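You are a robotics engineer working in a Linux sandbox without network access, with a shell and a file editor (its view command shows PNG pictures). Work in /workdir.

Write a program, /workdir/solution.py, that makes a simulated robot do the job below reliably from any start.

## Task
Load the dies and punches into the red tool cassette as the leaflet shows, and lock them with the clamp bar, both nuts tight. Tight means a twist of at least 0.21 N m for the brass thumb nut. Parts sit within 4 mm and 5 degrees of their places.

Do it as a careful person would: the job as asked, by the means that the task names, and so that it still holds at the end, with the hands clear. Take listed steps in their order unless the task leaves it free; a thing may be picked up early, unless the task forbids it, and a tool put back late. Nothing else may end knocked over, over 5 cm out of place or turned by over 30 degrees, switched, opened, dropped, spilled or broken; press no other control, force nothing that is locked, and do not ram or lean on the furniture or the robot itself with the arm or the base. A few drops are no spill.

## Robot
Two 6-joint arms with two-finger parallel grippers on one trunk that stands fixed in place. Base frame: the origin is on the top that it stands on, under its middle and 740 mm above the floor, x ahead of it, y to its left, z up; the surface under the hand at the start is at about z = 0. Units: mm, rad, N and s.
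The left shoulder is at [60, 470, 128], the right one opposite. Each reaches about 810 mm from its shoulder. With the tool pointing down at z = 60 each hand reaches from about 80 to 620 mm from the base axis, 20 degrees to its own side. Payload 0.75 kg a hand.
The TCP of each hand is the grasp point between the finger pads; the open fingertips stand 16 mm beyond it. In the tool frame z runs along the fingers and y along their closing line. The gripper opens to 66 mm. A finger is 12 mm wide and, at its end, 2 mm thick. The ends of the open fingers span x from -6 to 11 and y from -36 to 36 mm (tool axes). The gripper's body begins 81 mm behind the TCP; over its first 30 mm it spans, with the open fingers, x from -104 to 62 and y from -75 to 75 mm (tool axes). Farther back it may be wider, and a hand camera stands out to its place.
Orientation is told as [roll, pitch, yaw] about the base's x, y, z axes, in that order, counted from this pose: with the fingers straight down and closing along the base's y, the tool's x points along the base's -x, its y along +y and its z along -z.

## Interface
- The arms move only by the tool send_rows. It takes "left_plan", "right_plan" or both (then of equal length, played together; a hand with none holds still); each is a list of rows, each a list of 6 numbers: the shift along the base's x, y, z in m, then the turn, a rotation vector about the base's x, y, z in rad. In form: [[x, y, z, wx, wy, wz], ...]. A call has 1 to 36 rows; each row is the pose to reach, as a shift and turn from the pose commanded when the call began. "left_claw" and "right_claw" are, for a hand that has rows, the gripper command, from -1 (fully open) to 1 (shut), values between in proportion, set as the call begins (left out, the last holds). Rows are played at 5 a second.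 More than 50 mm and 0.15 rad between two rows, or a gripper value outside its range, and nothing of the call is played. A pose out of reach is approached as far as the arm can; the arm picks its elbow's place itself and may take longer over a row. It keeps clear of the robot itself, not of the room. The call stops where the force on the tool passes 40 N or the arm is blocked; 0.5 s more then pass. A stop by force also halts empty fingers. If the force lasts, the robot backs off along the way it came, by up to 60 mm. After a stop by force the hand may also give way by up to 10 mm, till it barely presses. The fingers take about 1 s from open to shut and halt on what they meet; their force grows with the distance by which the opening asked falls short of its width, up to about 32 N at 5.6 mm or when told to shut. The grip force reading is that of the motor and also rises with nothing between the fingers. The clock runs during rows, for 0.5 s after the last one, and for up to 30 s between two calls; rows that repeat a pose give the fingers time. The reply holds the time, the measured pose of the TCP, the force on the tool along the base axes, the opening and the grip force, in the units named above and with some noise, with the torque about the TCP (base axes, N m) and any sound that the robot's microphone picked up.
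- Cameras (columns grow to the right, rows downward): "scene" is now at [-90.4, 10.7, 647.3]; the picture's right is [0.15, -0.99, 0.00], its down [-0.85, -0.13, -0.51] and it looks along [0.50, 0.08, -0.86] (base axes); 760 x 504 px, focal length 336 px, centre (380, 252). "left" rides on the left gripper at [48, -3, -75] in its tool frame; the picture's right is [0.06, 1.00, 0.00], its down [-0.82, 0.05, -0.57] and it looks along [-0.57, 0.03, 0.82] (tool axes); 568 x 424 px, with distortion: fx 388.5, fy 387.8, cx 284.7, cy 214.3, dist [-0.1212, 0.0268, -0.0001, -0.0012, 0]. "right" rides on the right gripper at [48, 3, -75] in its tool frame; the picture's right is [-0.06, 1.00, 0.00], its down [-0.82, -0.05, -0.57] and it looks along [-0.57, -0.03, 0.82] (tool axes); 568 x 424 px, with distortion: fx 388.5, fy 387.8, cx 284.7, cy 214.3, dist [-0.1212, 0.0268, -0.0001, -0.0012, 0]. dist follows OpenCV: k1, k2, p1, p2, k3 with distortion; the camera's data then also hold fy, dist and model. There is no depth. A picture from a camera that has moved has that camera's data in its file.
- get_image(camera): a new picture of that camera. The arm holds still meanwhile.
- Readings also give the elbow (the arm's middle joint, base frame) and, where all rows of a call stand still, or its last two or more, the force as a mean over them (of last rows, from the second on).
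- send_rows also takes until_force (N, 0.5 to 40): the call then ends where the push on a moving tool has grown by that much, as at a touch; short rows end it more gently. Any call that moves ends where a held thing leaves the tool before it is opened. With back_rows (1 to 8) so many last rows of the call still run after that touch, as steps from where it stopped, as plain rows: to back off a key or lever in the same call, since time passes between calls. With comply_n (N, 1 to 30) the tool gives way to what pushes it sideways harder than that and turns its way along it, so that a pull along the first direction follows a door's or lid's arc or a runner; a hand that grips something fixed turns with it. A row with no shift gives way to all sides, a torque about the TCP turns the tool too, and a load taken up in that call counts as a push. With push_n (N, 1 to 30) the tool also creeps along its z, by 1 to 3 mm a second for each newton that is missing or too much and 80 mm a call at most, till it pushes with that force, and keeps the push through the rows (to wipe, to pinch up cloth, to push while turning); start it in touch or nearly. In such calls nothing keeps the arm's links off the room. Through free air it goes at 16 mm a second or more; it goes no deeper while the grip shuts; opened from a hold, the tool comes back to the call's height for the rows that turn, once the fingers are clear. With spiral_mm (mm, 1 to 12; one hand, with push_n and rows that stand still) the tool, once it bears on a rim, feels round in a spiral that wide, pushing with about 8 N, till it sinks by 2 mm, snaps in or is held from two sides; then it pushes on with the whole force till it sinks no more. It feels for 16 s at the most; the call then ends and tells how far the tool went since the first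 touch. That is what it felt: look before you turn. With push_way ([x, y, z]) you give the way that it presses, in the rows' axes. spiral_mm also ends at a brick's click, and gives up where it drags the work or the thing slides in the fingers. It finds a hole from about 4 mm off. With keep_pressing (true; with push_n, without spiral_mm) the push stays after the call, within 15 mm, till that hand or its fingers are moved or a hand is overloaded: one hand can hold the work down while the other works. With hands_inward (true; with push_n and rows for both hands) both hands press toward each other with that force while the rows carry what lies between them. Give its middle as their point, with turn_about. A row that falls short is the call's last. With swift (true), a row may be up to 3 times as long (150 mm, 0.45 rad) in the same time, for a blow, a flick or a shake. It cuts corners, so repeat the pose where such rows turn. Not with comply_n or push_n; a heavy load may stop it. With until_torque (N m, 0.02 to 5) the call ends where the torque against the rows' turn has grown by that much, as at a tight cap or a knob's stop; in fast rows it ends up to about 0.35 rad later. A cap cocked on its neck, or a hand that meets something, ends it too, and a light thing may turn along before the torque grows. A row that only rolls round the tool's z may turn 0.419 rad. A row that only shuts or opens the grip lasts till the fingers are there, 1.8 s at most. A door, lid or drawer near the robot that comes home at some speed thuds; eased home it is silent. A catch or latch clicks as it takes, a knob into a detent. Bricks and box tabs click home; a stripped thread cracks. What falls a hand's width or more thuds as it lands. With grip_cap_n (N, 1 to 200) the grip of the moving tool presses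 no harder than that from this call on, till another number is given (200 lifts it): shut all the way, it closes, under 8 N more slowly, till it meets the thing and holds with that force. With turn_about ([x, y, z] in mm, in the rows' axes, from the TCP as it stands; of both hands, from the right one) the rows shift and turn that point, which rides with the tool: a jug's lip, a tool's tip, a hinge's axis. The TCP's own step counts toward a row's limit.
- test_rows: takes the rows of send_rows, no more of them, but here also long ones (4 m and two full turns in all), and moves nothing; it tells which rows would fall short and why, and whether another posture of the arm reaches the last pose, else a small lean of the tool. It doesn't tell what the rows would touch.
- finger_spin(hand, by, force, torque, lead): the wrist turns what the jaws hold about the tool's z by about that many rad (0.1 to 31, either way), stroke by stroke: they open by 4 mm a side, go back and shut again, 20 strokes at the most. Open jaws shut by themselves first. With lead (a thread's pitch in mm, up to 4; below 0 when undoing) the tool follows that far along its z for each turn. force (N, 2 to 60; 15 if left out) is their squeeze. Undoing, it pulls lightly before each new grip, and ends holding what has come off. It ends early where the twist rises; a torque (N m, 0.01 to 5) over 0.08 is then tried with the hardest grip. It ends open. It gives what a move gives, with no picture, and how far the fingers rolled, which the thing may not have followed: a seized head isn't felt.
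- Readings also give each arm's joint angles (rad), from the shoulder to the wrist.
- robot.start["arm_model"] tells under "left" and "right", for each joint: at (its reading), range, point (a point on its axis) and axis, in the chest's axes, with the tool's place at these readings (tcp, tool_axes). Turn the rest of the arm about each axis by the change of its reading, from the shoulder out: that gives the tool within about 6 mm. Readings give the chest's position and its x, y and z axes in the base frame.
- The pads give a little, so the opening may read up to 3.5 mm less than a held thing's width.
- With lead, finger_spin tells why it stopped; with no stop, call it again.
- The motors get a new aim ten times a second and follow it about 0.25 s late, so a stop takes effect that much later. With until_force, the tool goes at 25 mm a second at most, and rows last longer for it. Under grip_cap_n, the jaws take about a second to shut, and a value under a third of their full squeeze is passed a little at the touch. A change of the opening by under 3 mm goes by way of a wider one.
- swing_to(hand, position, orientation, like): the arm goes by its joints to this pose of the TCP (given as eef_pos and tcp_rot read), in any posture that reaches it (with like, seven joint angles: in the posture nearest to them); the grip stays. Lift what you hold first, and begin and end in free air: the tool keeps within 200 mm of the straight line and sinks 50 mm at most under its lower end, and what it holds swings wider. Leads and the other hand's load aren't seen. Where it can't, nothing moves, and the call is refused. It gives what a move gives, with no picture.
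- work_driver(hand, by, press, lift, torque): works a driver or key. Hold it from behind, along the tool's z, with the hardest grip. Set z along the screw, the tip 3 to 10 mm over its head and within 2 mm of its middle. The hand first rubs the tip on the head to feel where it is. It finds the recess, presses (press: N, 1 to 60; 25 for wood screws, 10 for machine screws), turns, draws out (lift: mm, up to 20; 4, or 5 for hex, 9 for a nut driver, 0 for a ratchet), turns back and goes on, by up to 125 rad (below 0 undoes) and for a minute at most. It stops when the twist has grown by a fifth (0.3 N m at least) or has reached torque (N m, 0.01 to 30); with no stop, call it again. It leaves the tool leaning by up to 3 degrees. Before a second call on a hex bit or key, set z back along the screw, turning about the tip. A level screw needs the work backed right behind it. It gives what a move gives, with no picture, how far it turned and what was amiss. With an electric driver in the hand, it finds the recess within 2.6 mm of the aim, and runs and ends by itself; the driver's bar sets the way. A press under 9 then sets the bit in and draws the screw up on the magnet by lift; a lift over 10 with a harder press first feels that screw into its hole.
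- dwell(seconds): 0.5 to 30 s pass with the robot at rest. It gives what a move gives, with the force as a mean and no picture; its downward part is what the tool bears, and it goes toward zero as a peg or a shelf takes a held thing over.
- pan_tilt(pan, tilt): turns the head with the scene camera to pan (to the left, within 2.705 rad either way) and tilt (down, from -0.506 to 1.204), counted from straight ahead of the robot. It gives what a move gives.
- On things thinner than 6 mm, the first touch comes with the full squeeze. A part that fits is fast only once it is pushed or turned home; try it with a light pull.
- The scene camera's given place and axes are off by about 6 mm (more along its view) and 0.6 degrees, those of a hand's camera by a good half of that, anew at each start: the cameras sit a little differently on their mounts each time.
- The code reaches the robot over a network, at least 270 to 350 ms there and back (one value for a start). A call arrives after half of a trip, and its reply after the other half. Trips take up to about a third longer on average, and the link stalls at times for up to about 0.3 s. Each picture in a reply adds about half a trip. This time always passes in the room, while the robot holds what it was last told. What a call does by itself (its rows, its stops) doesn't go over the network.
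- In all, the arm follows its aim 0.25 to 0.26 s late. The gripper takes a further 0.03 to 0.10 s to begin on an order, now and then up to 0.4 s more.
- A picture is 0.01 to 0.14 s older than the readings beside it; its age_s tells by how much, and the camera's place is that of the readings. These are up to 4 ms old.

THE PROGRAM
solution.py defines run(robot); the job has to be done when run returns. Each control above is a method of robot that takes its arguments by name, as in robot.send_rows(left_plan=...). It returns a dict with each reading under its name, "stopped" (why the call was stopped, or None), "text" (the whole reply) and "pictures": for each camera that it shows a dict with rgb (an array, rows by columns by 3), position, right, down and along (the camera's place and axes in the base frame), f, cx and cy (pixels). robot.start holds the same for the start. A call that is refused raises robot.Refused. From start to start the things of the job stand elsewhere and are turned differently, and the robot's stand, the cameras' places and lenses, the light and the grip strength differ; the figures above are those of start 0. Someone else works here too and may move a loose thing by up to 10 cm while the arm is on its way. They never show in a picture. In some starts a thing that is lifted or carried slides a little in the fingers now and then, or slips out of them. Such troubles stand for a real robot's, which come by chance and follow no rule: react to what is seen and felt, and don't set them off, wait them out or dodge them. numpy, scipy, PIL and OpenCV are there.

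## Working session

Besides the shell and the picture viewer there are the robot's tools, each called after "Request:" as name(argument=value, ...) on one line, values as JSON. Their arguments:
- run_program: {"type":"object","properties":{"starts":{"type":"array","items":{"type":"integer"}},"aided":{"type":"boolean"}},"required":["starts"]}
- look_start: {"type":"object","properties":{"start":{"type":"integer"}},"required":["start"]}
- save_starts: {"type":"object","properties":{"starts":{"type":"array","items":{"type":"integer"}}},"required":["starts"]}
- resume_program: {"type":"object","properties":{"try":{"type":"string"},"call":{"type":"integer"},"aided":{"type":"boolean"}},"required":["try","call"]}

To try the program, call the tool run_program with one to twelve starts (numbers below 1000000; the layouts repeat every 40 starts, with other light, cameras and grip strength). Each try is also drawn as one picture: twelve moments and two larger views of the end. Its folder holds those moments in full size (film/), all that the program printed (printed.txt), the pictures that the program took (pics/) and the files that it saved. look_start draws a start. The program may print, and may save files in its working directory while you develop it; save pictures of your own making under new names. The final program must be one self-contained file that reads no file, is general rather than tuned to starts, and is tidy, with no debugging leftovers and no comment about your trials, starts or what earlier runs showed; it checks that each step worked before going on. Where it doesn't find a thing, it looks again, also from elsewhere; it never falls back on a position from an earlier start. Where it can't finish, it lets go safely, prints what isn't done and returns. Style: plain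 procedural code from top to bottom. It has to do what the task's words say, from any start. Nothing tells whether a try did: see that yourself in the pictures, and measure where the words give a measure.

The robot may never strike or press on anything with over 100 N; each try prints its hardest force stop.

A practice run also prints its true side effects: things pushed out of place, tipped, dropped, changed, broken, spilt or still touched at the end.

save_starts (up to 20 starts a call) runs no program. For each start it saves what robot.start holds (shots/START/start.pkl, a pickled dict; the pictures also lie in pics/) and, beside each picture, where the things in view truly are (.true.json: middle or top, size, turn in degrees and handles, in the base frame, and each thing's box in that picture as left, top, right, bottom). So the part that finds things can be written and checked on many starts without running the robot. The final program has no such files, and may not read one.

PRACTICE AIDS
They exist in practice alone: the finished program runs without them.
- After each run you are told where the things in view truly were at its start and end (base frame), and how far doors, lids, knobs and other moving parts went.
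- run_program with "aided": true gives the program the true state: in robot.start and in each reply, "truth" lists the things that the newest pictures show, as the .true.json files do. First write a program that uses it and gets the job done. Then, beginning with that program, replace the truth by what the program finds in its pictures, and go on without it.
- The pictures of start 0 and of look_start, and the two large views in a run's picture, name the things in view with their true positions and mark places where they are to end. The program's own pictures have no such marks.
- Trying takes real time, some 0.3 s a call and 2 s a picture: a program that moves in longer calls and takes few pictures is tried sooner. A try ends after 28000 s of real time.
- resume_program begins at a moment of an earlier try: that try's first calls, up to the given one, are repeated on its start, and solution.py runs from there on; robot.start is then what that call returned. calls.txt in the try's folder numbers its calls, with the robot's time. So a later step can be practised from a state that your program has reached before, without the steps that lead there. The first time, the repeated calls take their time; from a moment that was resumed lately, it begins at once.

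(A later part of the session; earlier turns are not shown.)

View /workdir/runs/034_start161/film.png

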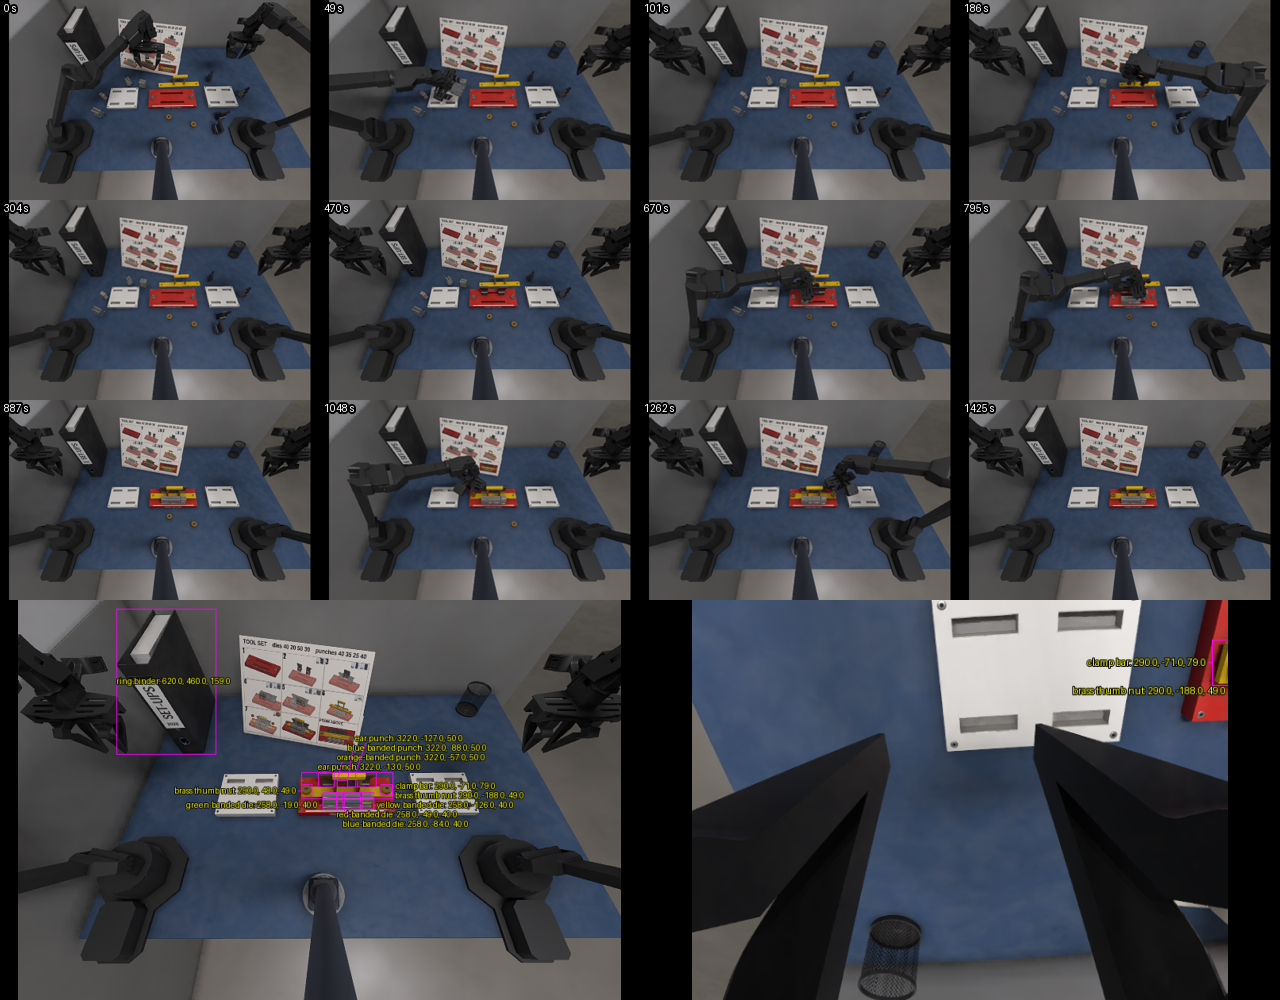

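```bash
cd /workdir && cp main.py old/fallback_034.py && grep -n -E "PRINT|TESTDROP|PLAN|inspect|gone|RECOVER|spot|lower" runs/033_start155/trace.txt | cut -c1-230 | sed -n '1,400p' | awk 'NR>75' | head -150
```

```text
204: 599  1566   lower from 70 True miss [ 0.11 -0.09  0.06] rot [-0.    0.03 -0.06]
207: 609  1588 inspect
217: 611  1595 PLAN clamp bar    c=[157.   17.3  46.2] tilt   0.2 yaw  112.5 score left cost 2.5 theta 0 width 15.3 open 25.3 last True -> c=[296.2  81.9  77.5] tilt   0.0 yaw   90.1 cpu 0
222: 631  1634   lower from 65 True miss [ 0.48 -0.65  0.24] rot [-0.23 -0.05  0.02]
225: 637  1645 PLAN nut          c=[429.5 411.8   8.4] tilt   0.1 yaw    5.5 score left cost 2.8 theta 0 width 29.7 open 39.7 last True -> c=[296.1 199.9  56. ] tilt   0.0 yaw   90.1 cpu 3
228: 650  1681 TESTDROP nut [304.59 214.23  88.69]
229: 650  1681 PRINT Setback: test drop
230: 650  1681 RECOVER left nut [304.59 214.23  88.69]
231: 660  1708   spot [297. 255.] 3 nut          c=[307.3 260.7   8.7] tilt 179.9 yaw    1.1 score 104 seen 212 sh [0.63 0.   0.87] cpu 2
233: 665  1727 inspect
244: 668  1737 PLAN nut          c=[307.3 260.7   8.7] tilt 179.9 yaw    1.1 score left cost 20.7 theta 180 width 29.7 open 39.7 last False -> c=[140.  220.    8.4] tilt 180.0 yaw    0.0 cpu 15
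247: 680  1774 TESTDROP nut [308.95 262.91  98.5 ]
248: 680  1774 PRINT Setback: test drop
249: 680  1774 RECOVER left nut [308.95 262.91  98.5 ]
250: 690  1797   spot [294. 258.] 3 nut          c=[304.3 266.6   8.7] tilt 179.9 yaw   -6.2 score 103 seen 210 sh [0.63 0.   0.86] cpu 1
252: 695  1815 inspect
263: 697  1824 PLAN yellow die   c=[264.7  30.5  40.6] tilt   1.0 yaw  -90.7 score right cost 3.5 theta 30 width 26.0 open 36.0 last True -> c=[264.4  27.9  39.1] tilt   0.0 yaw  -89.9 cpu 1
268: 721  1868   lower from 115 False miss [ 2.26  1.66 17.12] rot [ 0.78 -0.47  0.11]
271: 727  1877   lower from 31 False miss [ 0.83  1.87 17.4 ] rot [ 0.71 -0.43  0.04]
274: 733  1886   lower from 31 False miss [ 1.25  2.58 17.14] rot [ 0.75 -0.36  0.13]
277: 739  1895   lower from 31 False miss [ 1.38  0.82 17.37] rot [ 0.55 -0.43  0.27]
280: 745  1904   lower from 31 False miss [ 0.59  1.9  17.26] rot [ 0.93 -0.47  0.09]
283: 751  1913   lower from 31 False miss [ 1.02  1.65 17.17] rot [ 0.72 -0.22  0.26]
286: 757  1922   lower from 31 False miss [ 2.06  3.16 17.1 ] rot [ 1.12 -0.53 -0.06]
289: 763  1930   lower from 31 False miss [ 0.52  0.12 17.43] rot [ 0.4  -0.25  0.17]
290: 763  1930 PRINT Setback: the yellow die does not go in
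291: 763  1930 RECOVER right yellow die [264.35  23.35  83.77]
294: 773  1959   lower from 25 True miss [0.29 1.85 0.73] rot [ 0.45 -0.29  0.37]
297: 784  1991 inspect
307: 786  2000 PLAN yellow die   c=[139.5  20.4  29.5] tilt   0.1 yaw -119.7 score left cost 6.1 theta 0 width 26.0 open 36.0 last False -> c=[140.   20.   29.4] tilt   0.0 yaw  120.0 cpu 8
310: 799  2037 TESTDROP yellow die [137.22  19.24 158.96]
311: 799  2037 PRINT Setback: test drop
312: 799  2037 RECOVER left yellow die [137.22  19.24 158.96]
313: 808  2061   spot [141.  21.] 3 yellow die   c=[139.6  20.7  30.1] tilt   0.1 yaw    8.1 score 207 seen 417 sh [0.6  0.97 0.76] cpu 1
315: 813  2077 inspect
325: 815  2085 PLAN yellow die   c=[139.6  20.7  30.1] tilt   0.1 yaw    8.1 score right cost 4.7 theta 30 width 26.0 open 36.0 last True -> c=[264.4  27.5  39.1] tilt   0.0 yaw  -89.9 cpu 1
330: 839  2136   lower from 115 False miss [-0.47  1.5  16.32] rot [0.45 0.09 0.19]
333: 845  2145   lower from 30 False miss [ 0.98  1.61 16.25] rot [ 0.68 -0.26  0.02]
336: 851  2154   lower from 30 False miss [-0.21  2.43 16.55] rot [ 0.69 -0.23  0.15]
339: 857  2163   lower from 31 False miss [-0.08  0.68 16.21] rot [0.5  0.02 0.1 ]
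342: 863  2171   lower from 30 False miss [ 1.08  2.11 16.2 ] rot [ 0.93 -0.34 -0.12]
345: 869  2181   lower from 30 False miss [-1.06  1.75 16.14] rot [ 0.58 -0.06  0.16]
348: 875  2189   lower from 30 False miss [ 0.97  3.14 16.36] rot [ 0.85 -0.05  0.14]
351: 881  2198   lower from 30 False miss [ 1.62  0.36 16.07] rot [ 0.59 -0.43  0.03]
352: 881  2198 PRINT Setback: the yellow die does not go in
353: 881  2198 RECOVER right yellow die [264.97  22.38  84.88]
356: 890  2215   lower from 25 True miss [ 0.14  1.01 -0.07] rot [ 0.16  0.21 -0.18]
359: 900  2241 inspect
369: 902  2249 PLAN yellow die   c=[140.7  20.7  29.4] tilt   0.1 yaw  -30.3 score right cost 5.3 theta 30 width 26.0 open 36.0 last True -> c=[264.4  27.5  39.1] tilt   0.0 yaw  -89.9 cpu 2
374: 926  2293   lower from 115 False miss [ 0.43  1.47 16.99] rot [ 0.44 -0.18  0.18]
377: 932  2302   lower from 31 False miss [ 1.37  1.63 16.34] rot [ 0.8  -0.53  0.05]
380: 938  2311   lower from 30 False miss [ 1.27  2.33 15.99] rot [ 0.8  -0.47  0.05]
383: 944  2320   lower from 30 False miss [ 2.15  2.81 18.21] rot [ 1.09 -0.51  0.3 ]
386: 950  2329   lower from 32 False miss [ 2.42  3.13 18.38] rot [ 1.01 -0.61  0.05]
389: 956  2338   lower from 32 False miss [ 0.94  2.08 16.35] rot [ 1.03 -0.28  0.1 ]
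392: 962  2347   lower from 30 False miss [ 1.8   2.79 16.35] rot [ 0.91 -0.45  0.06]
395: 968  2356   lower from 30 False miss [ 0.56  2.08 18.21] rot [ 0.83 -0.31  0.3 ]
396: 968  2356 PRINT Setback: the yellow die does not go in
397: 968  2356 RECOVER right yellow die [264.43  23.77  81.76]
400: 978  2384   lower from 25 True miss [0.51 1.88 0.67] rot [0.34 0.03 0.06]
403: 989  2416 inspect
413: 991  2424 PLAN yellow die   c=[139.9  20.5  29.6] tilt   0.2 yaw -119.9 score right cost 6.6 theta 22 width 26.0 open 36.0 last True -> c=[264.4  27.4  39.1] tilt   0.0 yaw  -89.9 cpu 9
418:1015  2477   lower from 115 False miss [ 0.01  1.22 16.  ] rot [ 0.39 -0.02  0.05]
421:1021  2486   lower from 30 False miss [-0.13  1.81 15.84] rot [ 0.67 -0.17  0.16]
424:1027  2495   lower from 30 False miss [ 1.44  2.54 15.9 ] rot [ 0.89 -0.22  0.01]
427:1033  2504   lower from 30 False miss [-0.2   0.86 15.98] rot [ 0.54 -0.29  0.18]
430:1039  2513   lower from 30 False miss [ 0.94  1.75 16.13] rot [ 0.6  -0.25 -0.05]
433:1045  2522   lower from 30 False miss [ 0.67  1.97 16.16] rot [ 0.88 -0.35 -0.01]
436:1051  2531   lower from 30 False miss [ 0.67  3.6  16.2 ] rot [ 1.05 -0.35  0.16]
439:1057  2540   lower from 30 False miss [-0.99  0.34 15.9 ] rot [ 0.37 -0.26  0.12]
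440:1057  2540 PRINT Setback: the yellow die does not go in
441:1057  2540 RECOVER right yellow die [262.6   27.21  81.21]
444:1066  2557   lower from 25 True miss [-0.01  1.17 -0.37] rot [0.18 0.03 0.06]
447:1076  2582 inspect
457:1078  2591 PLAN yellow die   c=[140.2  20.8  29.5] tilt   0.1 yaw  -29.9 score right cost 5.1 theta 52 width 26.0 open 36.0 last True -> c=[264.4  27.4  39.1] tilt   0.0 yaw  -89.9 cpu 1
462:1104  2644   lower from 115 False miss [ 0.69  1.85 16.48] rot [ 0.88 -0.11 -0.16]
465:1110  2652   lower from 30 False miss [ 1.58  2.25 16.6 ] rot [ 0.85 -0.37  0.11]
468:1116  2661   lower from 31 False miss [ 2.11  2.52 16.56] rot [ 1.05 -0.42 -0.15]
471:1122  2670   lower from 31 False miss [ 1.12  1.76 16.56] rot [ 0.75 -0.35  0.27]
474:1128  2679   lower from 31 False miss [ 1.19  1.9  16.43] rot [ 0.85 -0.43 -0.03]
477:1134  2688   lower from 30 False miss [ 0.08  2.18 16.13] rot [ 0.82 -0.43  0.  ]
480:1140  2696   lower from 30 False miss [ 1.12  2.18 16.49] rot [ 0.96 -0.3  -0.16]
483:1146  2705   lower from 30 False miss [ 0.83  1.56 16.36] rot [ 0.81 -0.69  0.28]
484:1146  2705 PRINT Setback: the yellow die does not go in
485:1146  2705 RECOVER right yellow die [263.85  18.77  82.38]
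488:1155  2721   lower from 25 True miss [0.03 0.   0.26] rot [ 0.03  0.03 -0.1 ]
491:1166  2749 inspect
501:1168  2756 PLAN yellow die   c=[140.1  19.5  29.4] tilt   0.2 yaw  -59.5 score right cost 5.3 theta 45 width 26.0 open 36.0 last True -> c=[264.4  27.6  39.1] tilt   0.0 yaw  -89.9 cpu 1
506:1192  2800   lower from 115 False miss [ 0.77  1.4  16.28] rot [ 0.61 -0.28  0.02]
509:1198  2808   lower from 30 False miss [ 1.04  1.6  16.26] rot [ 0.8  -0.28  0.07]
512:1204  2817   lower from 30 False miss [ 0.17  2.03 15.94] rot [ 0.72 -0.6   0.18]
515:1210  2826   lower from 30 False miss [ 0.27  0.61 16.29] rot [ 0.4  -0.23  0.25]
518:1216  2835   lower from 30 False miss [-0.61  1.53 16.27] rot [ 0.73 -0.29  0.2 ]
521:1222  2844   lower from 30 False miss [ 0.59  1.49 16.28] rot [ 0.75 -0.21  0.02]
524:1228  2853   lower from 30 False miss [ 1.27  2.61 16.33] rot [ 0.8  -0.58  0.14]
527:1234  2861   lower from 30 False miss [ 0.82  0.21 16.3 ] rot [ 0.72 -0.43  0.08]
528:1234  2861 PRINT Setback: the yellow die does not go in
529:1234  2861 RECOVER right yellow die [264.52  20.43  75.63]
532:1243  2880   lower from 25 True miss [ 0.28  0.88 -0.1 ] rot [ 0.42 -0.16 -0.05]
535:1253  2905 inspect
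545:1255  2914 PLAN yellow die   c=[440.4  20.9  29.5] tilt   0.3 yaw  -90.0 score right cost 6.7 theta 45 width 26.0 open 36.0 last True -> c=[264.4  27.4  39.1] tilt   0.0 yaw  -89.9 cpu 5
550:1280  2964   lower from 115 False miss [ 0.7   1.51 16.3 ] rot [ 0.77 -0.45  0.04]
553:1286  2973   lower from 30 False miss [ 0.97  1.57 16.3 ] rot [ 0.7  -0.33 -0.05]
556:1292  2982   lower from 30 False miss [ 0.75  2.82 18.73] rot [ 1.11 -0.66  0.22]
559:1298  2990   lower from 33 False miss [ 0.61  1.01 16.24] rot [ 0.76 -0.29 -0.08]
562:1304  2999   lower from 30 False miss [ 0.38  1.84 16.17] rot [ 0.92 -0.38 -0.  ]
565:1310  3008   lower from 30 False miss [ 1.46  2.03 16.4 ] rot [ 0.85 -0.37 -0.19]
568:1316  3017   lower from 30 False miss [ 0.61  2.35 16.55] rot [ 0.84 -0.46  0.02]
571:1322  3026   lower from 31 False miss [ 1.04  0.36 16.65] rot [ 0.56 -0.4   0.21]
572:1322  3026 PRINT Setback: the yellow die does not go in
573:1322  3026 RECOVER right yellow die [264.71  21.31  80.08]
576:1331  3043   lower from 25 True miss [ 0.39 -0.26  0.28] rot [ 0.06  0.03 -0.24]
579:1341  3068 inspect
589:1343  3076 PLAN yellow die   c=[440.5  19.6  29.5] tilt   0.3 yaw  -90.2 score right cost 6.7 theta 67 width 26.0 open 36.0 last True -> c=[264.4  27.3  39.1] tilt   0.0 yaw  -89.9 cpu 5
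594:1368  3131   lower from 115 False miss [ 0.13  2.16 16.4 ] rot [ 0.64 -0.32 -0.04]
597:1374  3140   lower from 30 False miss [ 1.57  2.95 15.9 ] rot [ 0.87 -0.6   0.09]
600:1380  3149   lower from 30 False miss [ 0.83  2.32 16.2 ] rot [ 1.   -0.56  0.13]
603:1386  3157   lower from 30 False miss [ 0.21  2.16 16.2 ] rot [ 0.9  -0.35  0.4 ]
606:1392  3166   lower from 30 False miss [ 0.75  2.63 16.32] rot [ 1.08 -0.52  0.02]
609:1398  3175   lower from 30 False miss [ 0.85  1.99 16.47] rot [ 0.94 -0.74 -0.03]
612:1404  3184   lower from 30 False miss [ 0.06  2.74 16.38] rot [ 1.08 -0.6  -0.03]
615:1410  3193   lower from 30 False miss [-0.57  1.86 16.41] rot [ 0.94 -0.27  0.26]
616:1410  3193 PRINT Setback: the yellow die does not go in
617:1410  3193 RECOVER right yellow die [262.8   21.31  77.45]
620:1419  3213   lower from 25 True miss [ 0.4  -0.03 -0.2 ] rot [ 0.16 -0.04  0.03]
623:1430  3248 inspect
633:1432  3255 PRINT Not done: yellow die
634:1432  3255 PRINT Not done: nut
635:1432  3255 PRINT Not done: nut
```

```bash
cd /workdir && sed -n '196,216p;233,266p;297,306p' runs/033_start155/trace.txt | cut -c1-200; grep -n "truly, at the end" -r runs/033_start155/*.txt | head -2; ls runs/033_start155
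```

```text
 572  1511   lower from 75 True miss [-0.08 -1.34  0.83] rot [-0.48  0.01 -0.05]
 576  1516   fit set_down blue die     c=[264.   68.9  39.4] tilt   0.1 yaw  -90.0 score 104 seen 192 sh [0.67 1.   0.  ] moved [-0.34  0.63  0.25 -0.   -0.05 -0.09]
 578  1524 look_over: had 11 now 11 unknown [array([ 678., -408.])]
 578  1524 PLAN yellow die   c=[381.6 190.9  29.9] tilt   0.2 yaw   30.3 score left cost 2.5 theta 0 width 26.0 open 36.0 last True -> c=[264.4  27.6  39.1] tilt   0.0 yaw  -89.9 cpu 1
 581  1530   fit pick yellow die   c=[381.7 191.2  30. ] tilt   0.1 yaw   30.4 score 98 seen 153 sh [0.75 1.   0.  ] moved [0.09 0.35 0.1  0.11 0.03 0.04]
 585  1538   feel True 0.1,0.2,0.7 0.3,0.2,-0.1 0.1,0.5,-0.2 0.5,0.0,0.4
 590  1552   in hand True open 25.7 slid [-0.79  0.17  1.08  0.23  0.06 -0.08] cpu 1
 598  1565   feel True 0.6,-0.2,2.3 0.3,-0.2,1.3 -0.1,-0.1,-0.1 -0.2,-0.4,-0.4 -0.9,-0.2,-0.0 0.2,-0.2,0.1 -0.2,-0.2,1.7
 599  1566   lower from 70 True miss [ 0.11 -0.09  0.06] rot [-0.    0.03 -0.06]
 603  1572   fit set_down yellow die   c=[263.9  28.2  39.2] tilt   0.2 yaw  -90.4 score 58 seen 115 sh [0.63 1.   0.  ] moved [-0.58  0.53  0.14 -0.04  0.19 -0.52]
 605  1579 look_over: had 11 now 11 unknown [array([ 675., -405.])]
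 609  1588 inspect
 609  1588     ear punch    c=[32.2 56.4 50.6] tilt   0.6 yaw   90.5 score 73 seen 163 sh [0.54 1.   0.  ] at [32.45 50.26 10.44]
 609  1588     ear punch    c=[ 31.9 -55.8  51.2] tilt   0.2 yaw  -89.7 score 176 seen 327 sh [0.57 0.99 0.  ] at [ 31.91 -50.06  10.97]
 609  1588     orange punch c=[32.4 13.5 50.9] tilt   0.8 yaw   90.1 score 170 seen 317 sh [0.58 1.   0.96] at [32.78 13.18 10.64]
 609  1588     blue punch   c=[ 32.4 -18.8  50.7] tilt   0.6 yaw  -90.3 score 112 seen 230 sh [0.59 1.   0.39] at [ 32.83 -18.7   10.42]
 609  1588     green die    c=[-31.7  50.7  40.6] tilt   0.2 yaw   89.6 score 205 seen 419 sh [0.59 1.   0.81] at [-31.69  50.64  11.16]
 609  1588     red die      c=[-31.8  20.8  40.6] tilt   0.2 yaw  -90.1 score 121 seen 236 sh [0.62 1.   0.99] at [-31.76  20.92  11.21]
 609  1588     blue die     c=[-31.4 -13.9  40. ] tilt   0.5 yaw  -90.0 score 199 seen 458 sh [0.56 0.99 0.72] at [-31.14 -13.92  10.64]
 609  1588     yellow die   c=[-31.7 -53.6  40. ] tilt   0.6 yaw  -90.5 score 130 seen 264 sh [0.6  1.   0.91] at [-31.46 -53.8   10.56]
 611  1595 look_over: had 11 now 11 unknown [array([ 678., -408.])]
 665  1727 inspect
 665  1727     ear punch    c=[31.7 55.9 50.9] tilt   0.2 yaw   90.1 score 176 seen 256 sh [0.65 1.   0.  ] at [31.71 49.89 10.66]
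 665  1727     ear punch    c=[ 31.8 -55.7  51.4] tilt   0.2 yaw  -89.6 score 102 seen 223 sh [0.53 1.   0.  ] at [ 31.8  -49.93  11.17]
 665  1727     orange punch c=[31.7 13.4 51.2] tilt   0.7 yaw   90.3 score 110 seen 201 sh [0.6 1.  0.7] at [31.38 13.02 10.99]
 665  1727     blue punch   c=[ 31.8 -17.7  50.6] tilt   0.1 yaw  -89.2 score 63 seen 168 sh [0.52 1.   0.22] at [ 31.73 -17.68  10.32]
 665  1727     green die    c=[-32.   50.4  40.7] tilt   0.6 yaw   90.4 score 48 seen 85 sh [0.61 1.   0.89] at [-31.68  50.38  11.33]
 665  1727     red die      c=[-31.8  20.9  40.8] tilt   0.5 yaw  -89.8 score 65 seen 137 sh [0.61 1.   0.78] at [-31.57  20.97  11.37]
 665  1727     blue die     c=[-31.4 -12.9  40.7] tilt   0.5 yaw  -90.0 score 163 seen 313 sh [0.64 0.99 0.23] at [-31.18 -12.96  11.28]
 665  1727     yellow die   c=[-31.9 -51.8  40.5] tilt   0.8 yaw  -90.7 score 39 seen 78 sh [0.62 1.   0.71] at [-31.5  -51.98  11.12]
 665  1727     clamp bar    c=[ 0.5 -1.1 78.7] tilt   0.4 yaw   90.0 score 115 seen 185 sh [0.64 0.   0.84] at [ 0.85 -1.17 32.67]
 668  1737 look_over: had 11 now 11 unknown [array([ 678., -408.])]
 668  1737 PLAN nut          c=[307.3 260.7   8.7] tilt 179.9 yaw    1.1 score left cost 20.7 theta 180 width 29.7 open 39.7 last False -> c=[140.  220.    8.4] tilt 180.0 yaw    0.0 cpu 15
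 671  1758   fit pick nut          c=[307.4 260.6   8.9] tilt 179.5 yaw    0.1 score 47 seen 91 sh [0.66 0.   0.83] moved [ 0.02 -0.08  0.21  0.28 -0.36 -0.93]
 675  1766   feel True -1.1,-0.8,1.0 -0.1,-0.6,0.5 -0.0,-0.3,0.0 0.9,0.6,0.8
 680  1774 TESTDROP nut [308.95 262.91  98.5 ]
 680  1774 PRINT Setback: test drop
 680  1774 RECOVER left nut [308.95 262.91  98.5 ]
 690  1797   spot [294. 258.] 3 nut          c=[304.3 266.6   8.7] tilt 179.9 yaw   -6.2 score 103 seen 210 sh [0.63 0.   0.86] cpu 1
 690  1797 look_over: had 10 now 11 unknown [array([ 675., -405.])]
 695  1815 inspect
 695  1815     ear punch    c=[31.8 56.3 50.9] tilt   0.3 yaw   90.0 score 180 seen 264 sh [0.66 1.   0.  ] at [31.79 50.24 10.63]
 695  1815     ear punch    c=[ 32.  -55.1  51.5] tilt   0.0 yaw  -89.7 score 105 seen 236 sh [0.52 1.   0.  ] at [ 31.96 -49.25  11.24]
 695  1815     orange punch c=[31.8 12.4 51.1] tilt   0.6 yaw   90.2 score 114 seen 204 sh [0.59 1.   0.78] at [31.39 12.25 10.81]
 695  1815     blue punch   c=[ 32.1 -17.4  50.5] tilt   0.2 yaw  -89.2 score 57 seen 153 sh [0.53 1.   0.18] at [ 31.97 -17.53  10.29]
 695  1815     green die    c=[-32.   50.9  40.9] tilt   0.8 yaw   90.6 score 42 seen 77 sh [0.59 1.   0.88] at [-31.59  50.93  11.48]
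 695  1815     red die      c=[-31.6  21.2  40.7] tilt   0.6 yaw  -89.8 score 65 seen 139 sh [0.6  1.   0.78] at [-31.29  21.19  11.27]
 695  1815     blue die     c=[-31.2 -12.3  40.8] tilt   0.5 yaw  -90.1 score 166 seen 323 sh [0.63 0.98 0.24] at [-30.89 -12.35  11.41]
 695  1815     yellow die   c=[-31.6 -51.4  40.6] tilt   1.0 yaw  -90.8 score 41 seen 86 sh [0.61 1.   0.63] at [-31.16 -51.67  11.19]
 695  1815     clamp bar    c=[ 0.7 -0.6 78.9] tilt   0.5 yaw   90.1 score 113 seen 184 sh [0.64 0.   0.84] at [ 1.06 -0.63 32.86]
 697  1824 look_over: had 11 now 11 unknown [array([ 678., -408.])]
 697  1824 PLAN yellow die   c=[264.7  30.5  40.6] tilt   1.0 yaw  -90.7 score right cost 3.5 theta 30 width 26.0 open 36.0 last True -> c=[264.4  27.9  39.1] tilt   0.0 yaw  -89.9 cpu 1
 700  1832   fit pick yellow die   c=[263.9  28.3  40.7] tilt   0.2 yaw  -90.1 score 84 seen 137 sh [0.75 1.   0.  ] moved [-1.12 -1.98  0.08  0.47  0.59  0.61]
 704  1840   feel True -1.0,-0.9,-0.8 0.4,1.1,2.1 -1.0,0.6,1.3 -0.5,0.4,-0.9
 708  1848   in hand True open 26.0 slid [ 0.01 -0.2   2.99  0.17  7.91  0.09] cpu 0
 784  1991 inspect
 784  1991     ear punch    c=[31.9 56.1 51.5] tilt   0.6 yaw   89.8 score 117 seen 153 sh [0.79 1.   0.  ] at [31.5  50.14 11.31]
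 784  1991     ear punch    c=[ 32.  -55.1  51.5] tilt   0.0 yaw  -89.7 score 105 seen 236 sh [0.52 1.   0.  ] at [ 31.96 -49.25  11.24]
 784  1991     orange punch c=[31.9 13.5 51.3] tilt   0.5 yaw   90.0 score 113 seen 191 sh [0.62 1.   0.85] at [31.89 13.85 11.01]
 784  1991     blue punch   c=[ 32.2 -17.3  51. ] tilt   0.3 yaw  -90.9 score 58 seen 126 sh [0.53 0.99 0.37] at [ 32.34 -17.25  10.79]
 784  1991     green die    c=[-31.5  50.1  40.9] tilt   1.0 yaw   89.9 score 124 seen 308 sh [0.54 1.   0.06] at [-31.15  49.65  11.55]
 784  1991     red die      c=[-31.5  20.7  40.9] tilt   0.8 yaw  -90.0 score 43 seen 125 sh [0.5  1.   0.65] at [-31.08  20.9   11.48]
 784  1991     blue die     c=[-31.4 -12.8  40.9] tilt   0.6 yaw  -90.0 score 137 seen 329 sh [0.56 1.   0.  ] at [-31.35 -13.07  11.54]
 784  1991     clamp bar    c=[-0.5 -0.2 79.4] tilt   0.2 yaw   89.9 score 138 seen 205 sh [0.68 0.   0.9 ] at [-0.37 -0.27 33.4 ]
 786  2000 look_over: had 11 now 11 unknown [array([ 678., -408.])]
calls.txt
film
film.png
log.pk
pics
printed.txt
snaps.pk
solution.py
trace.txt
views.pk
```

```bash
cd /workdir && grep -n -E "PRINT|TESTDROP|PLAN|gone|spot" runs/033_start152/trace.txt | cut -c1-200 | head -150 | awk 'NR>11' | sed -e 's/tilt  */t/; s/yaw  */y/; s/score/s/' | cut -c1-170
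```

```text
14:  94   330 PLAN ear punch    c=[157.  -92.7  40.4] t0.1 y-82.1 s right cost 2.6 theta 8 width 26.0 open 36.0 last True -> c=[324.5 -16.   50. ] tilt   0.0 yaw   90.0 c
22: 117   383 PLAN ear punch    c=[ 346.1 -537.9   40. ] t0.1 y-158.8 sc right cost 2.5 theta 0 width 26.0 open 36.0 last True -> c=[ 324.5 -129.8   50. ] tilt   0.0 yaw 
25: 130   412 TESTDROP ear punch [ 346.81 -535.92   84.78]
26: 130   412 PRINT Setback: test drop
28: 140   436   spot [ 351. -531.] 3 ear punch    c=[ 344.3 -536.3   40. ] t0.0 y-158.9 s 275 seen 456 sh [0.69 0.97 0.  ] cpu 1
33: 147   458 PLAN ear punch    c=[ 344.3 -536.3   40. ] t0.0 y-158.9 sc right cost 2.7 theta 8 width 26.0 open 36.0 last True -> c=[ 324.5 -129.8   50. ] tilt   0.0 yaw 
36: 160   484 TESTDROP ear punch [ 368.27 -263.14  129.8 ]
37: 160   484 PRINT Setback: test drop
39: 170   505   spot [ 364.63 -271.67] 3 None cpu 17
40: 174   534   spot [ 344.34 -536.31] 3 None cpu 6
41: 179   553   spot [ 669. -555.] 3 None cpu 7
42: 190   592   spot [345. 183.] 3 None cpu 15
43: 195   621   spot [345. 258.] 3 None cpu 15
45: 200   656   spot [ 366. -159.] 3 ear punch    c=[ 371.2 -175.5   28.2] t97.8 y-176.8 s 301 seen 405 sh [0.7 1.  0. ] cpu 43
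50: 206   706 PLAN ear punch    c=[ 371.2 -175.5   28.2] t97.8 y-176.8 sc None cpu 6
51: 206   706 PLAN ear punch    c=[ 371.2 -175.5   28.2] t97.8 y-176.8 sc None cpu 8
52: 206   706 PLAN ear punch    c=[ 371.2 -175.5   28.2] t97.8 y-176.8 sc None cpu 7
53: 206   706 PLAN ear punch    c=[ 371.2 -175.5   28.2] t97.8 y-176.8 sc None cpu 7
54: 206   706 PRINT Setback: there is no way to bring the ear punch to its place
56: 213   750   spot [ 371.22 -175.54] 3 ear punch    c=[ 371.2 -175.9   28.3] t97.7 y-176.7 s 246 seen 351 sh [0.68 1.   0.  ] cpu 8
61: 219   779 PLAN ear punch    c=[ 371.2 -175.9   28.3] t97.7 y-176.7 sc None cpu 5
62: 219   779 PLAN ear punch    c=[ 371.2 -175.9   28.3] t97.7 y-176.7 sc None cpu 6
63: 219   779 PLAN ear punch    c=[ 371.2 -175.9   28.3] t97.7 y-176.7 sc None cpu 6
64: 219   779 PLAN ear punch    c=[ 371.2 -175.9   28.3] t97.7 y-176.7 sc None cpu 6
65: 219   779 PRINT Setback: there is no way to bring the ear punch to its place
67: 226   819   spot [ 371.2  -175.92] 3 ear punch    c=[ 371.1 -176.    28.5] t97.7 y-176.8 s 264 seen 382 sh [0.69 1.   0.  ] cpu 9
72: 232   848 PLAN ear punch    c=[ 371.1 -176.    28.5] t97.7 y-176.8 sc None cpu 8
73: 232   848 PLAN ear punch    c=[ 371.1 -176.    28.5] t97.7 y-176.8 sc None cpu 8
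74: 232   848 PLAN ear punch    c=[ 371.1 -176.    28.5] t97.7 y-176.8 sc None cpu 8
75: 232   848 PLAN ear punch    c=[ 371.1 -176.    28.5] t97.7 y-176.8 sc None cpu 7
76: 232   848 PRINT Setback: there is no way to bring the ear punch to its place
78: 239   893   spot [ 371.12 -175.98] 3 ear punch    c=[ 371.2 -175.8   28.1] t97.8 y-176.9 s 271 seen 388 sh [0.7 1.  0. ] cpu 8
83: 245   922 PLAN ear punch    c=[ 371.2 -175.8   28.1] t97.8 y-176.9 sc None cpu 16
84: 245   922 PLAN ear punch    c=[ 371.2 -175.8   28.1] t97.8 y-176.9 sc right cost 30.2 theta 128 width 35.7 open 40.5 last False -> c=[ 140.  -140.    25.6] tilt  90.0
92: 266   992 PLAN ear punch    c=[ 371.2 -175.8   28.1] t97.8 y-176.9 sc right cost 32.3 theta 128 width 35.7 open 40.5 last False -> c=[ 140.  -140.    25.6] tilt  90.0
94: 269  1009 PRINT Setback: the ear punch is not where it was
96: 278  1030   spot [ 393. -165.] 3 ear punch    c=[ 397.1 -165.9   25.4] t90.0 y-159.4 s 374 seen 535 sh [0.69 0.99 0.  ] cpu 2
101: 284  1050 PLAN ear punch    c=[ 397.1 -165.9   25.4] t90.0 y-159.4 sc right cost 6.1 theta 60 width 13.8 open 23.8 last True -> c=[ 324.5 -129.8   50. ] tilt   0.0 y
109: 307  1102 PLAN orange punch c=[ 135.7 -245.2   39.8] t0.0 y102.0 sc right cost 2.6 theta 7 width 26.0 open 36.0 last True -> c=[324.5 -59.   50. ] tilt   0.0 yaw  -9
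117: 340  1170 PLAN blue punch   c=[ 441.1 -269.    40.1] t0.1 y144.6 sc right cost 2.5 theta 0 width 26.0 open 36.0 last True -> c=[324.5 -89.2  50. ] tilt   0.0 yaw   9
120: 352  1200 TESTDROP blue punch [ 350.32 -110.97  155.2 ]
121: 352  1200 PRINT Setback: test drop
124: 361  1222   spot [ 465. -177.] 3 None cpu 6
126: 365  1238   spot [ 351.21 -112.51] 3 None cpu 30
129: 369  1279   spot [ 441.14 -269.02] 3 None cpu 5
130: 374  1302   spot [ 669. -555.] 3 None cpu 5
131: 381  1332   spot [279. 336.] 3 None cpu 4
133: 389  1357   spot [348. 183.] 3 None cpu 9
135: 394  1381   spot [348. 255.] 3 None cpu 10
136: 405  1428   spot [ 348. -432.] 3 None cpu 10
137: 409  1449   spot [ 261. -417.] 3 None cpu 9
138: 413  1471   spot [ 651. -591.] 3 None cpu 4
139: 419  1496   spot [ 261. -324.] 3 None cpu 9
145: 435  1553   spot [ 465. -177.] 3 None cpu 4
146: 439  1567   spot [ 351.21 -112.51] 3 None cpu 22
147: 443  1600   spot [ 441.14 -269.02] 3 None cpu 4
148: 448  1622   spot [ 669. -555.] 3 None cpu 4
149: 459  1656   spot [345. 183.] 3 None cpu 7
150: 464  1678   spot [345. 258.] 3 None cpu 7
152: 475  1722   spot [ 348. -432.] 3 None cpu 8
154: 479  1741   spot [ 261. -420.] 3 None cpu 9
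155: 483  1763   spot [ 651. -591.] 3 None cpu 4
156: 489  1786   spot [ 261. -327.] 3 None cpu 7
157: 495  1811   spot [ 294. -273.] 3 None cpu 9
159: 499  1832 PRINT Setback: no blue punch is to be found
161: 507  1854   spot [ 465. -177.] 3 None cpu 3
162: 511  1868   spot [ 351.21 -112.51] 3 None cpu 20
165: 515  1900   spot [ 441.14 -269.02] 3 None cpu 3
166: 520  1921   spot [ 669. -555.] 3 None cpu 4
167: 532  1958   spot [345. 183.] 3 None cpu 8
168: 537  1981   spot [345. 258.] 3 None cpu 6
169: 548  2025   spot [ 348. -432.] 3 None cpu 8
170: 552  2044   spot [ 261. -420.] 3 None cpu 10
171: 558  2074   spot [ 261. -324.] 3 None cpu 10
172: 564  2101   spot [ 294. -273.] 3 None cpu 9
179: 578  2153   spot [ 465. -177.] 3 None cpu 4
180: 582  2167   spot [ 351.21 -112.51] 3 None cpu 21
181: 586  2200   spot [ 441.14 -269.02] 3 None cpu 5
182: 591  2222   spot [ 669. -555.] 3 None cpu 4
183: 602  2258   spot [348. 186.] 3 None cpu 10
185: 607  2282   spot [348. 258.] 3 None cpu 8
186: 618  2328   spot [ 348. -432.] 3 None cpu 7
188: 622  2346   spot [ 261. -420.] 3 None cpu 8
189: 628  2374   spot [ 261. -324.] 3 None cpu 10
190: 634  2403   spot [ 288. -273.] 3 None cpu 8
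192: 638  2424 PRINT Setback: no blue punch is to be found
196: 646  2447   spot [ 465. -177.] 3 None cpu 3
197: 650  2460   spot [ 351.21 -112.51] 3 None cpu 22
199: 654  2494   spot [ 441.14 -269.02] 3 None cpu 4
200: 659  2516   spot [ 669. -555.] 3 None cpu 5
201: 670  2551   spot [345. 183.] 3 None cpu 9
203: 675  2575   spot [345. 255.] 3 None cpu 8
204: 686  2622   spot [ 348. -432.] 3 None cpu 10
206: 690  2642   spot [ 261. -420.] 3 None cpu 10
208: 696  2671   spot [ 261. -315.] 3 None cpu 9
209: 702  2699   spot [ 273. -273.] 3 None cpu 9
216: 716  2754   spot [ 465. -177.] 3 None cpu 4
217: 720  2767   spot [ 351.21 -112.51] 3 None cpu 25
218: 724  2805   spot [ 441.14 -269.02] 3 None cpu 3
219: 729  2826   spot [ 669. -555.] 3 None cpu 4
221: 740  2862   spot [348. 183.] 3 None cpu 12
222: 745  2888   spot [345. 255.] 3 None cpu 10
224: 756  2936   spot [ 348. -432.] 3 None cpu 8
225: 760  2955   spot [ 261. -420.] 3 None cpu 10
226: 764  2978   spot [ 654. -594.] 3 None cpu 5
227: 770  3003   spot [ 261. -324.] 3 None cpu 10
228: 776  3030   spot [ 279. -273.] 3 None cpu 11
230: 780  3053 PRINT Setback: no blue punch is to be found
232: 788  3076   spot [ 465. -177.] 3 None cpu 5
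234: 792  3091   spot [ 351.21 -112.51] 3 None cpu 19
236: 796  3122   spot [ 441.14 -269.02] 3 None cpu 4
237: 801  3143   spot [ 669. -555.] 3 None cpu 5
238: 812  3179   spot [345. 183.] 3 None cpu 9
239: 817  3203   spot [345. 258.] 3 None cpu 7
240: 828  3248   spot [ 348. -435.] 3 None cpu 7
241: 832  3267   spot [ 261. -417.] 3 None cpu 8
242: 838  3295   spot [ 261. -318.] 3 None cpu 7
243: 844  3320   spot [ 276. -273.] 3 None cpu 9
249: 858  3373   spot [ 465. -177.] 3 None cpu 4
251: 862  3386   spot [ 351.21 -112.51] 3 None cpu 23
253: 866  3422   spot [ 441.14 -269.02] 3 None cpu 4
254: 871  3443   spot [ 669. -555.] 3 None cpu 5
255: 882  3479   spot [345. 186.] 3 None cpu 11
256: 887  3505   spot [345. 258.] 3 None cpu 10
257: 898  3552   spot [ 348. -435.] 3 None cpu 10
259: 902  3573   spot [ 261. -420.] 3 None cpu 8
260: 908  3601   spot [ 261. -321.] 3 None cpu 11
262: 914  3627 PRINT Setback: no blue punch is to be found
264: 922  3651   spot [ 465. -177.] 3 None cpu 4
266: 926  3665   spot [ 351.21 -112.51] 3 None cpu 21
268: 930  3698   spot [ 441.14 -269.02] 3 None cpu 3
269: 935  3719   spot [ 669. -555.] 3 None cpu 3
270: 946  3752   spot [348. 183.] 3 None cpu 8
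272: 951  3775   spot [345. 255.] 3 None cpu 7
273: 962  3820   spot [ 348. -435.] 3 None cpu 8
275: 966  3839   spot [ 261. -420.] 3 None cpu 8
277: 972  3868   spot [ 261. -321.] 3 None cpu 9
279: 978  3895   spot [ 294. -273.] 3 None cpu 8
286: 992  3946   spot [ 465. -177.] 3 None cpu 4
```

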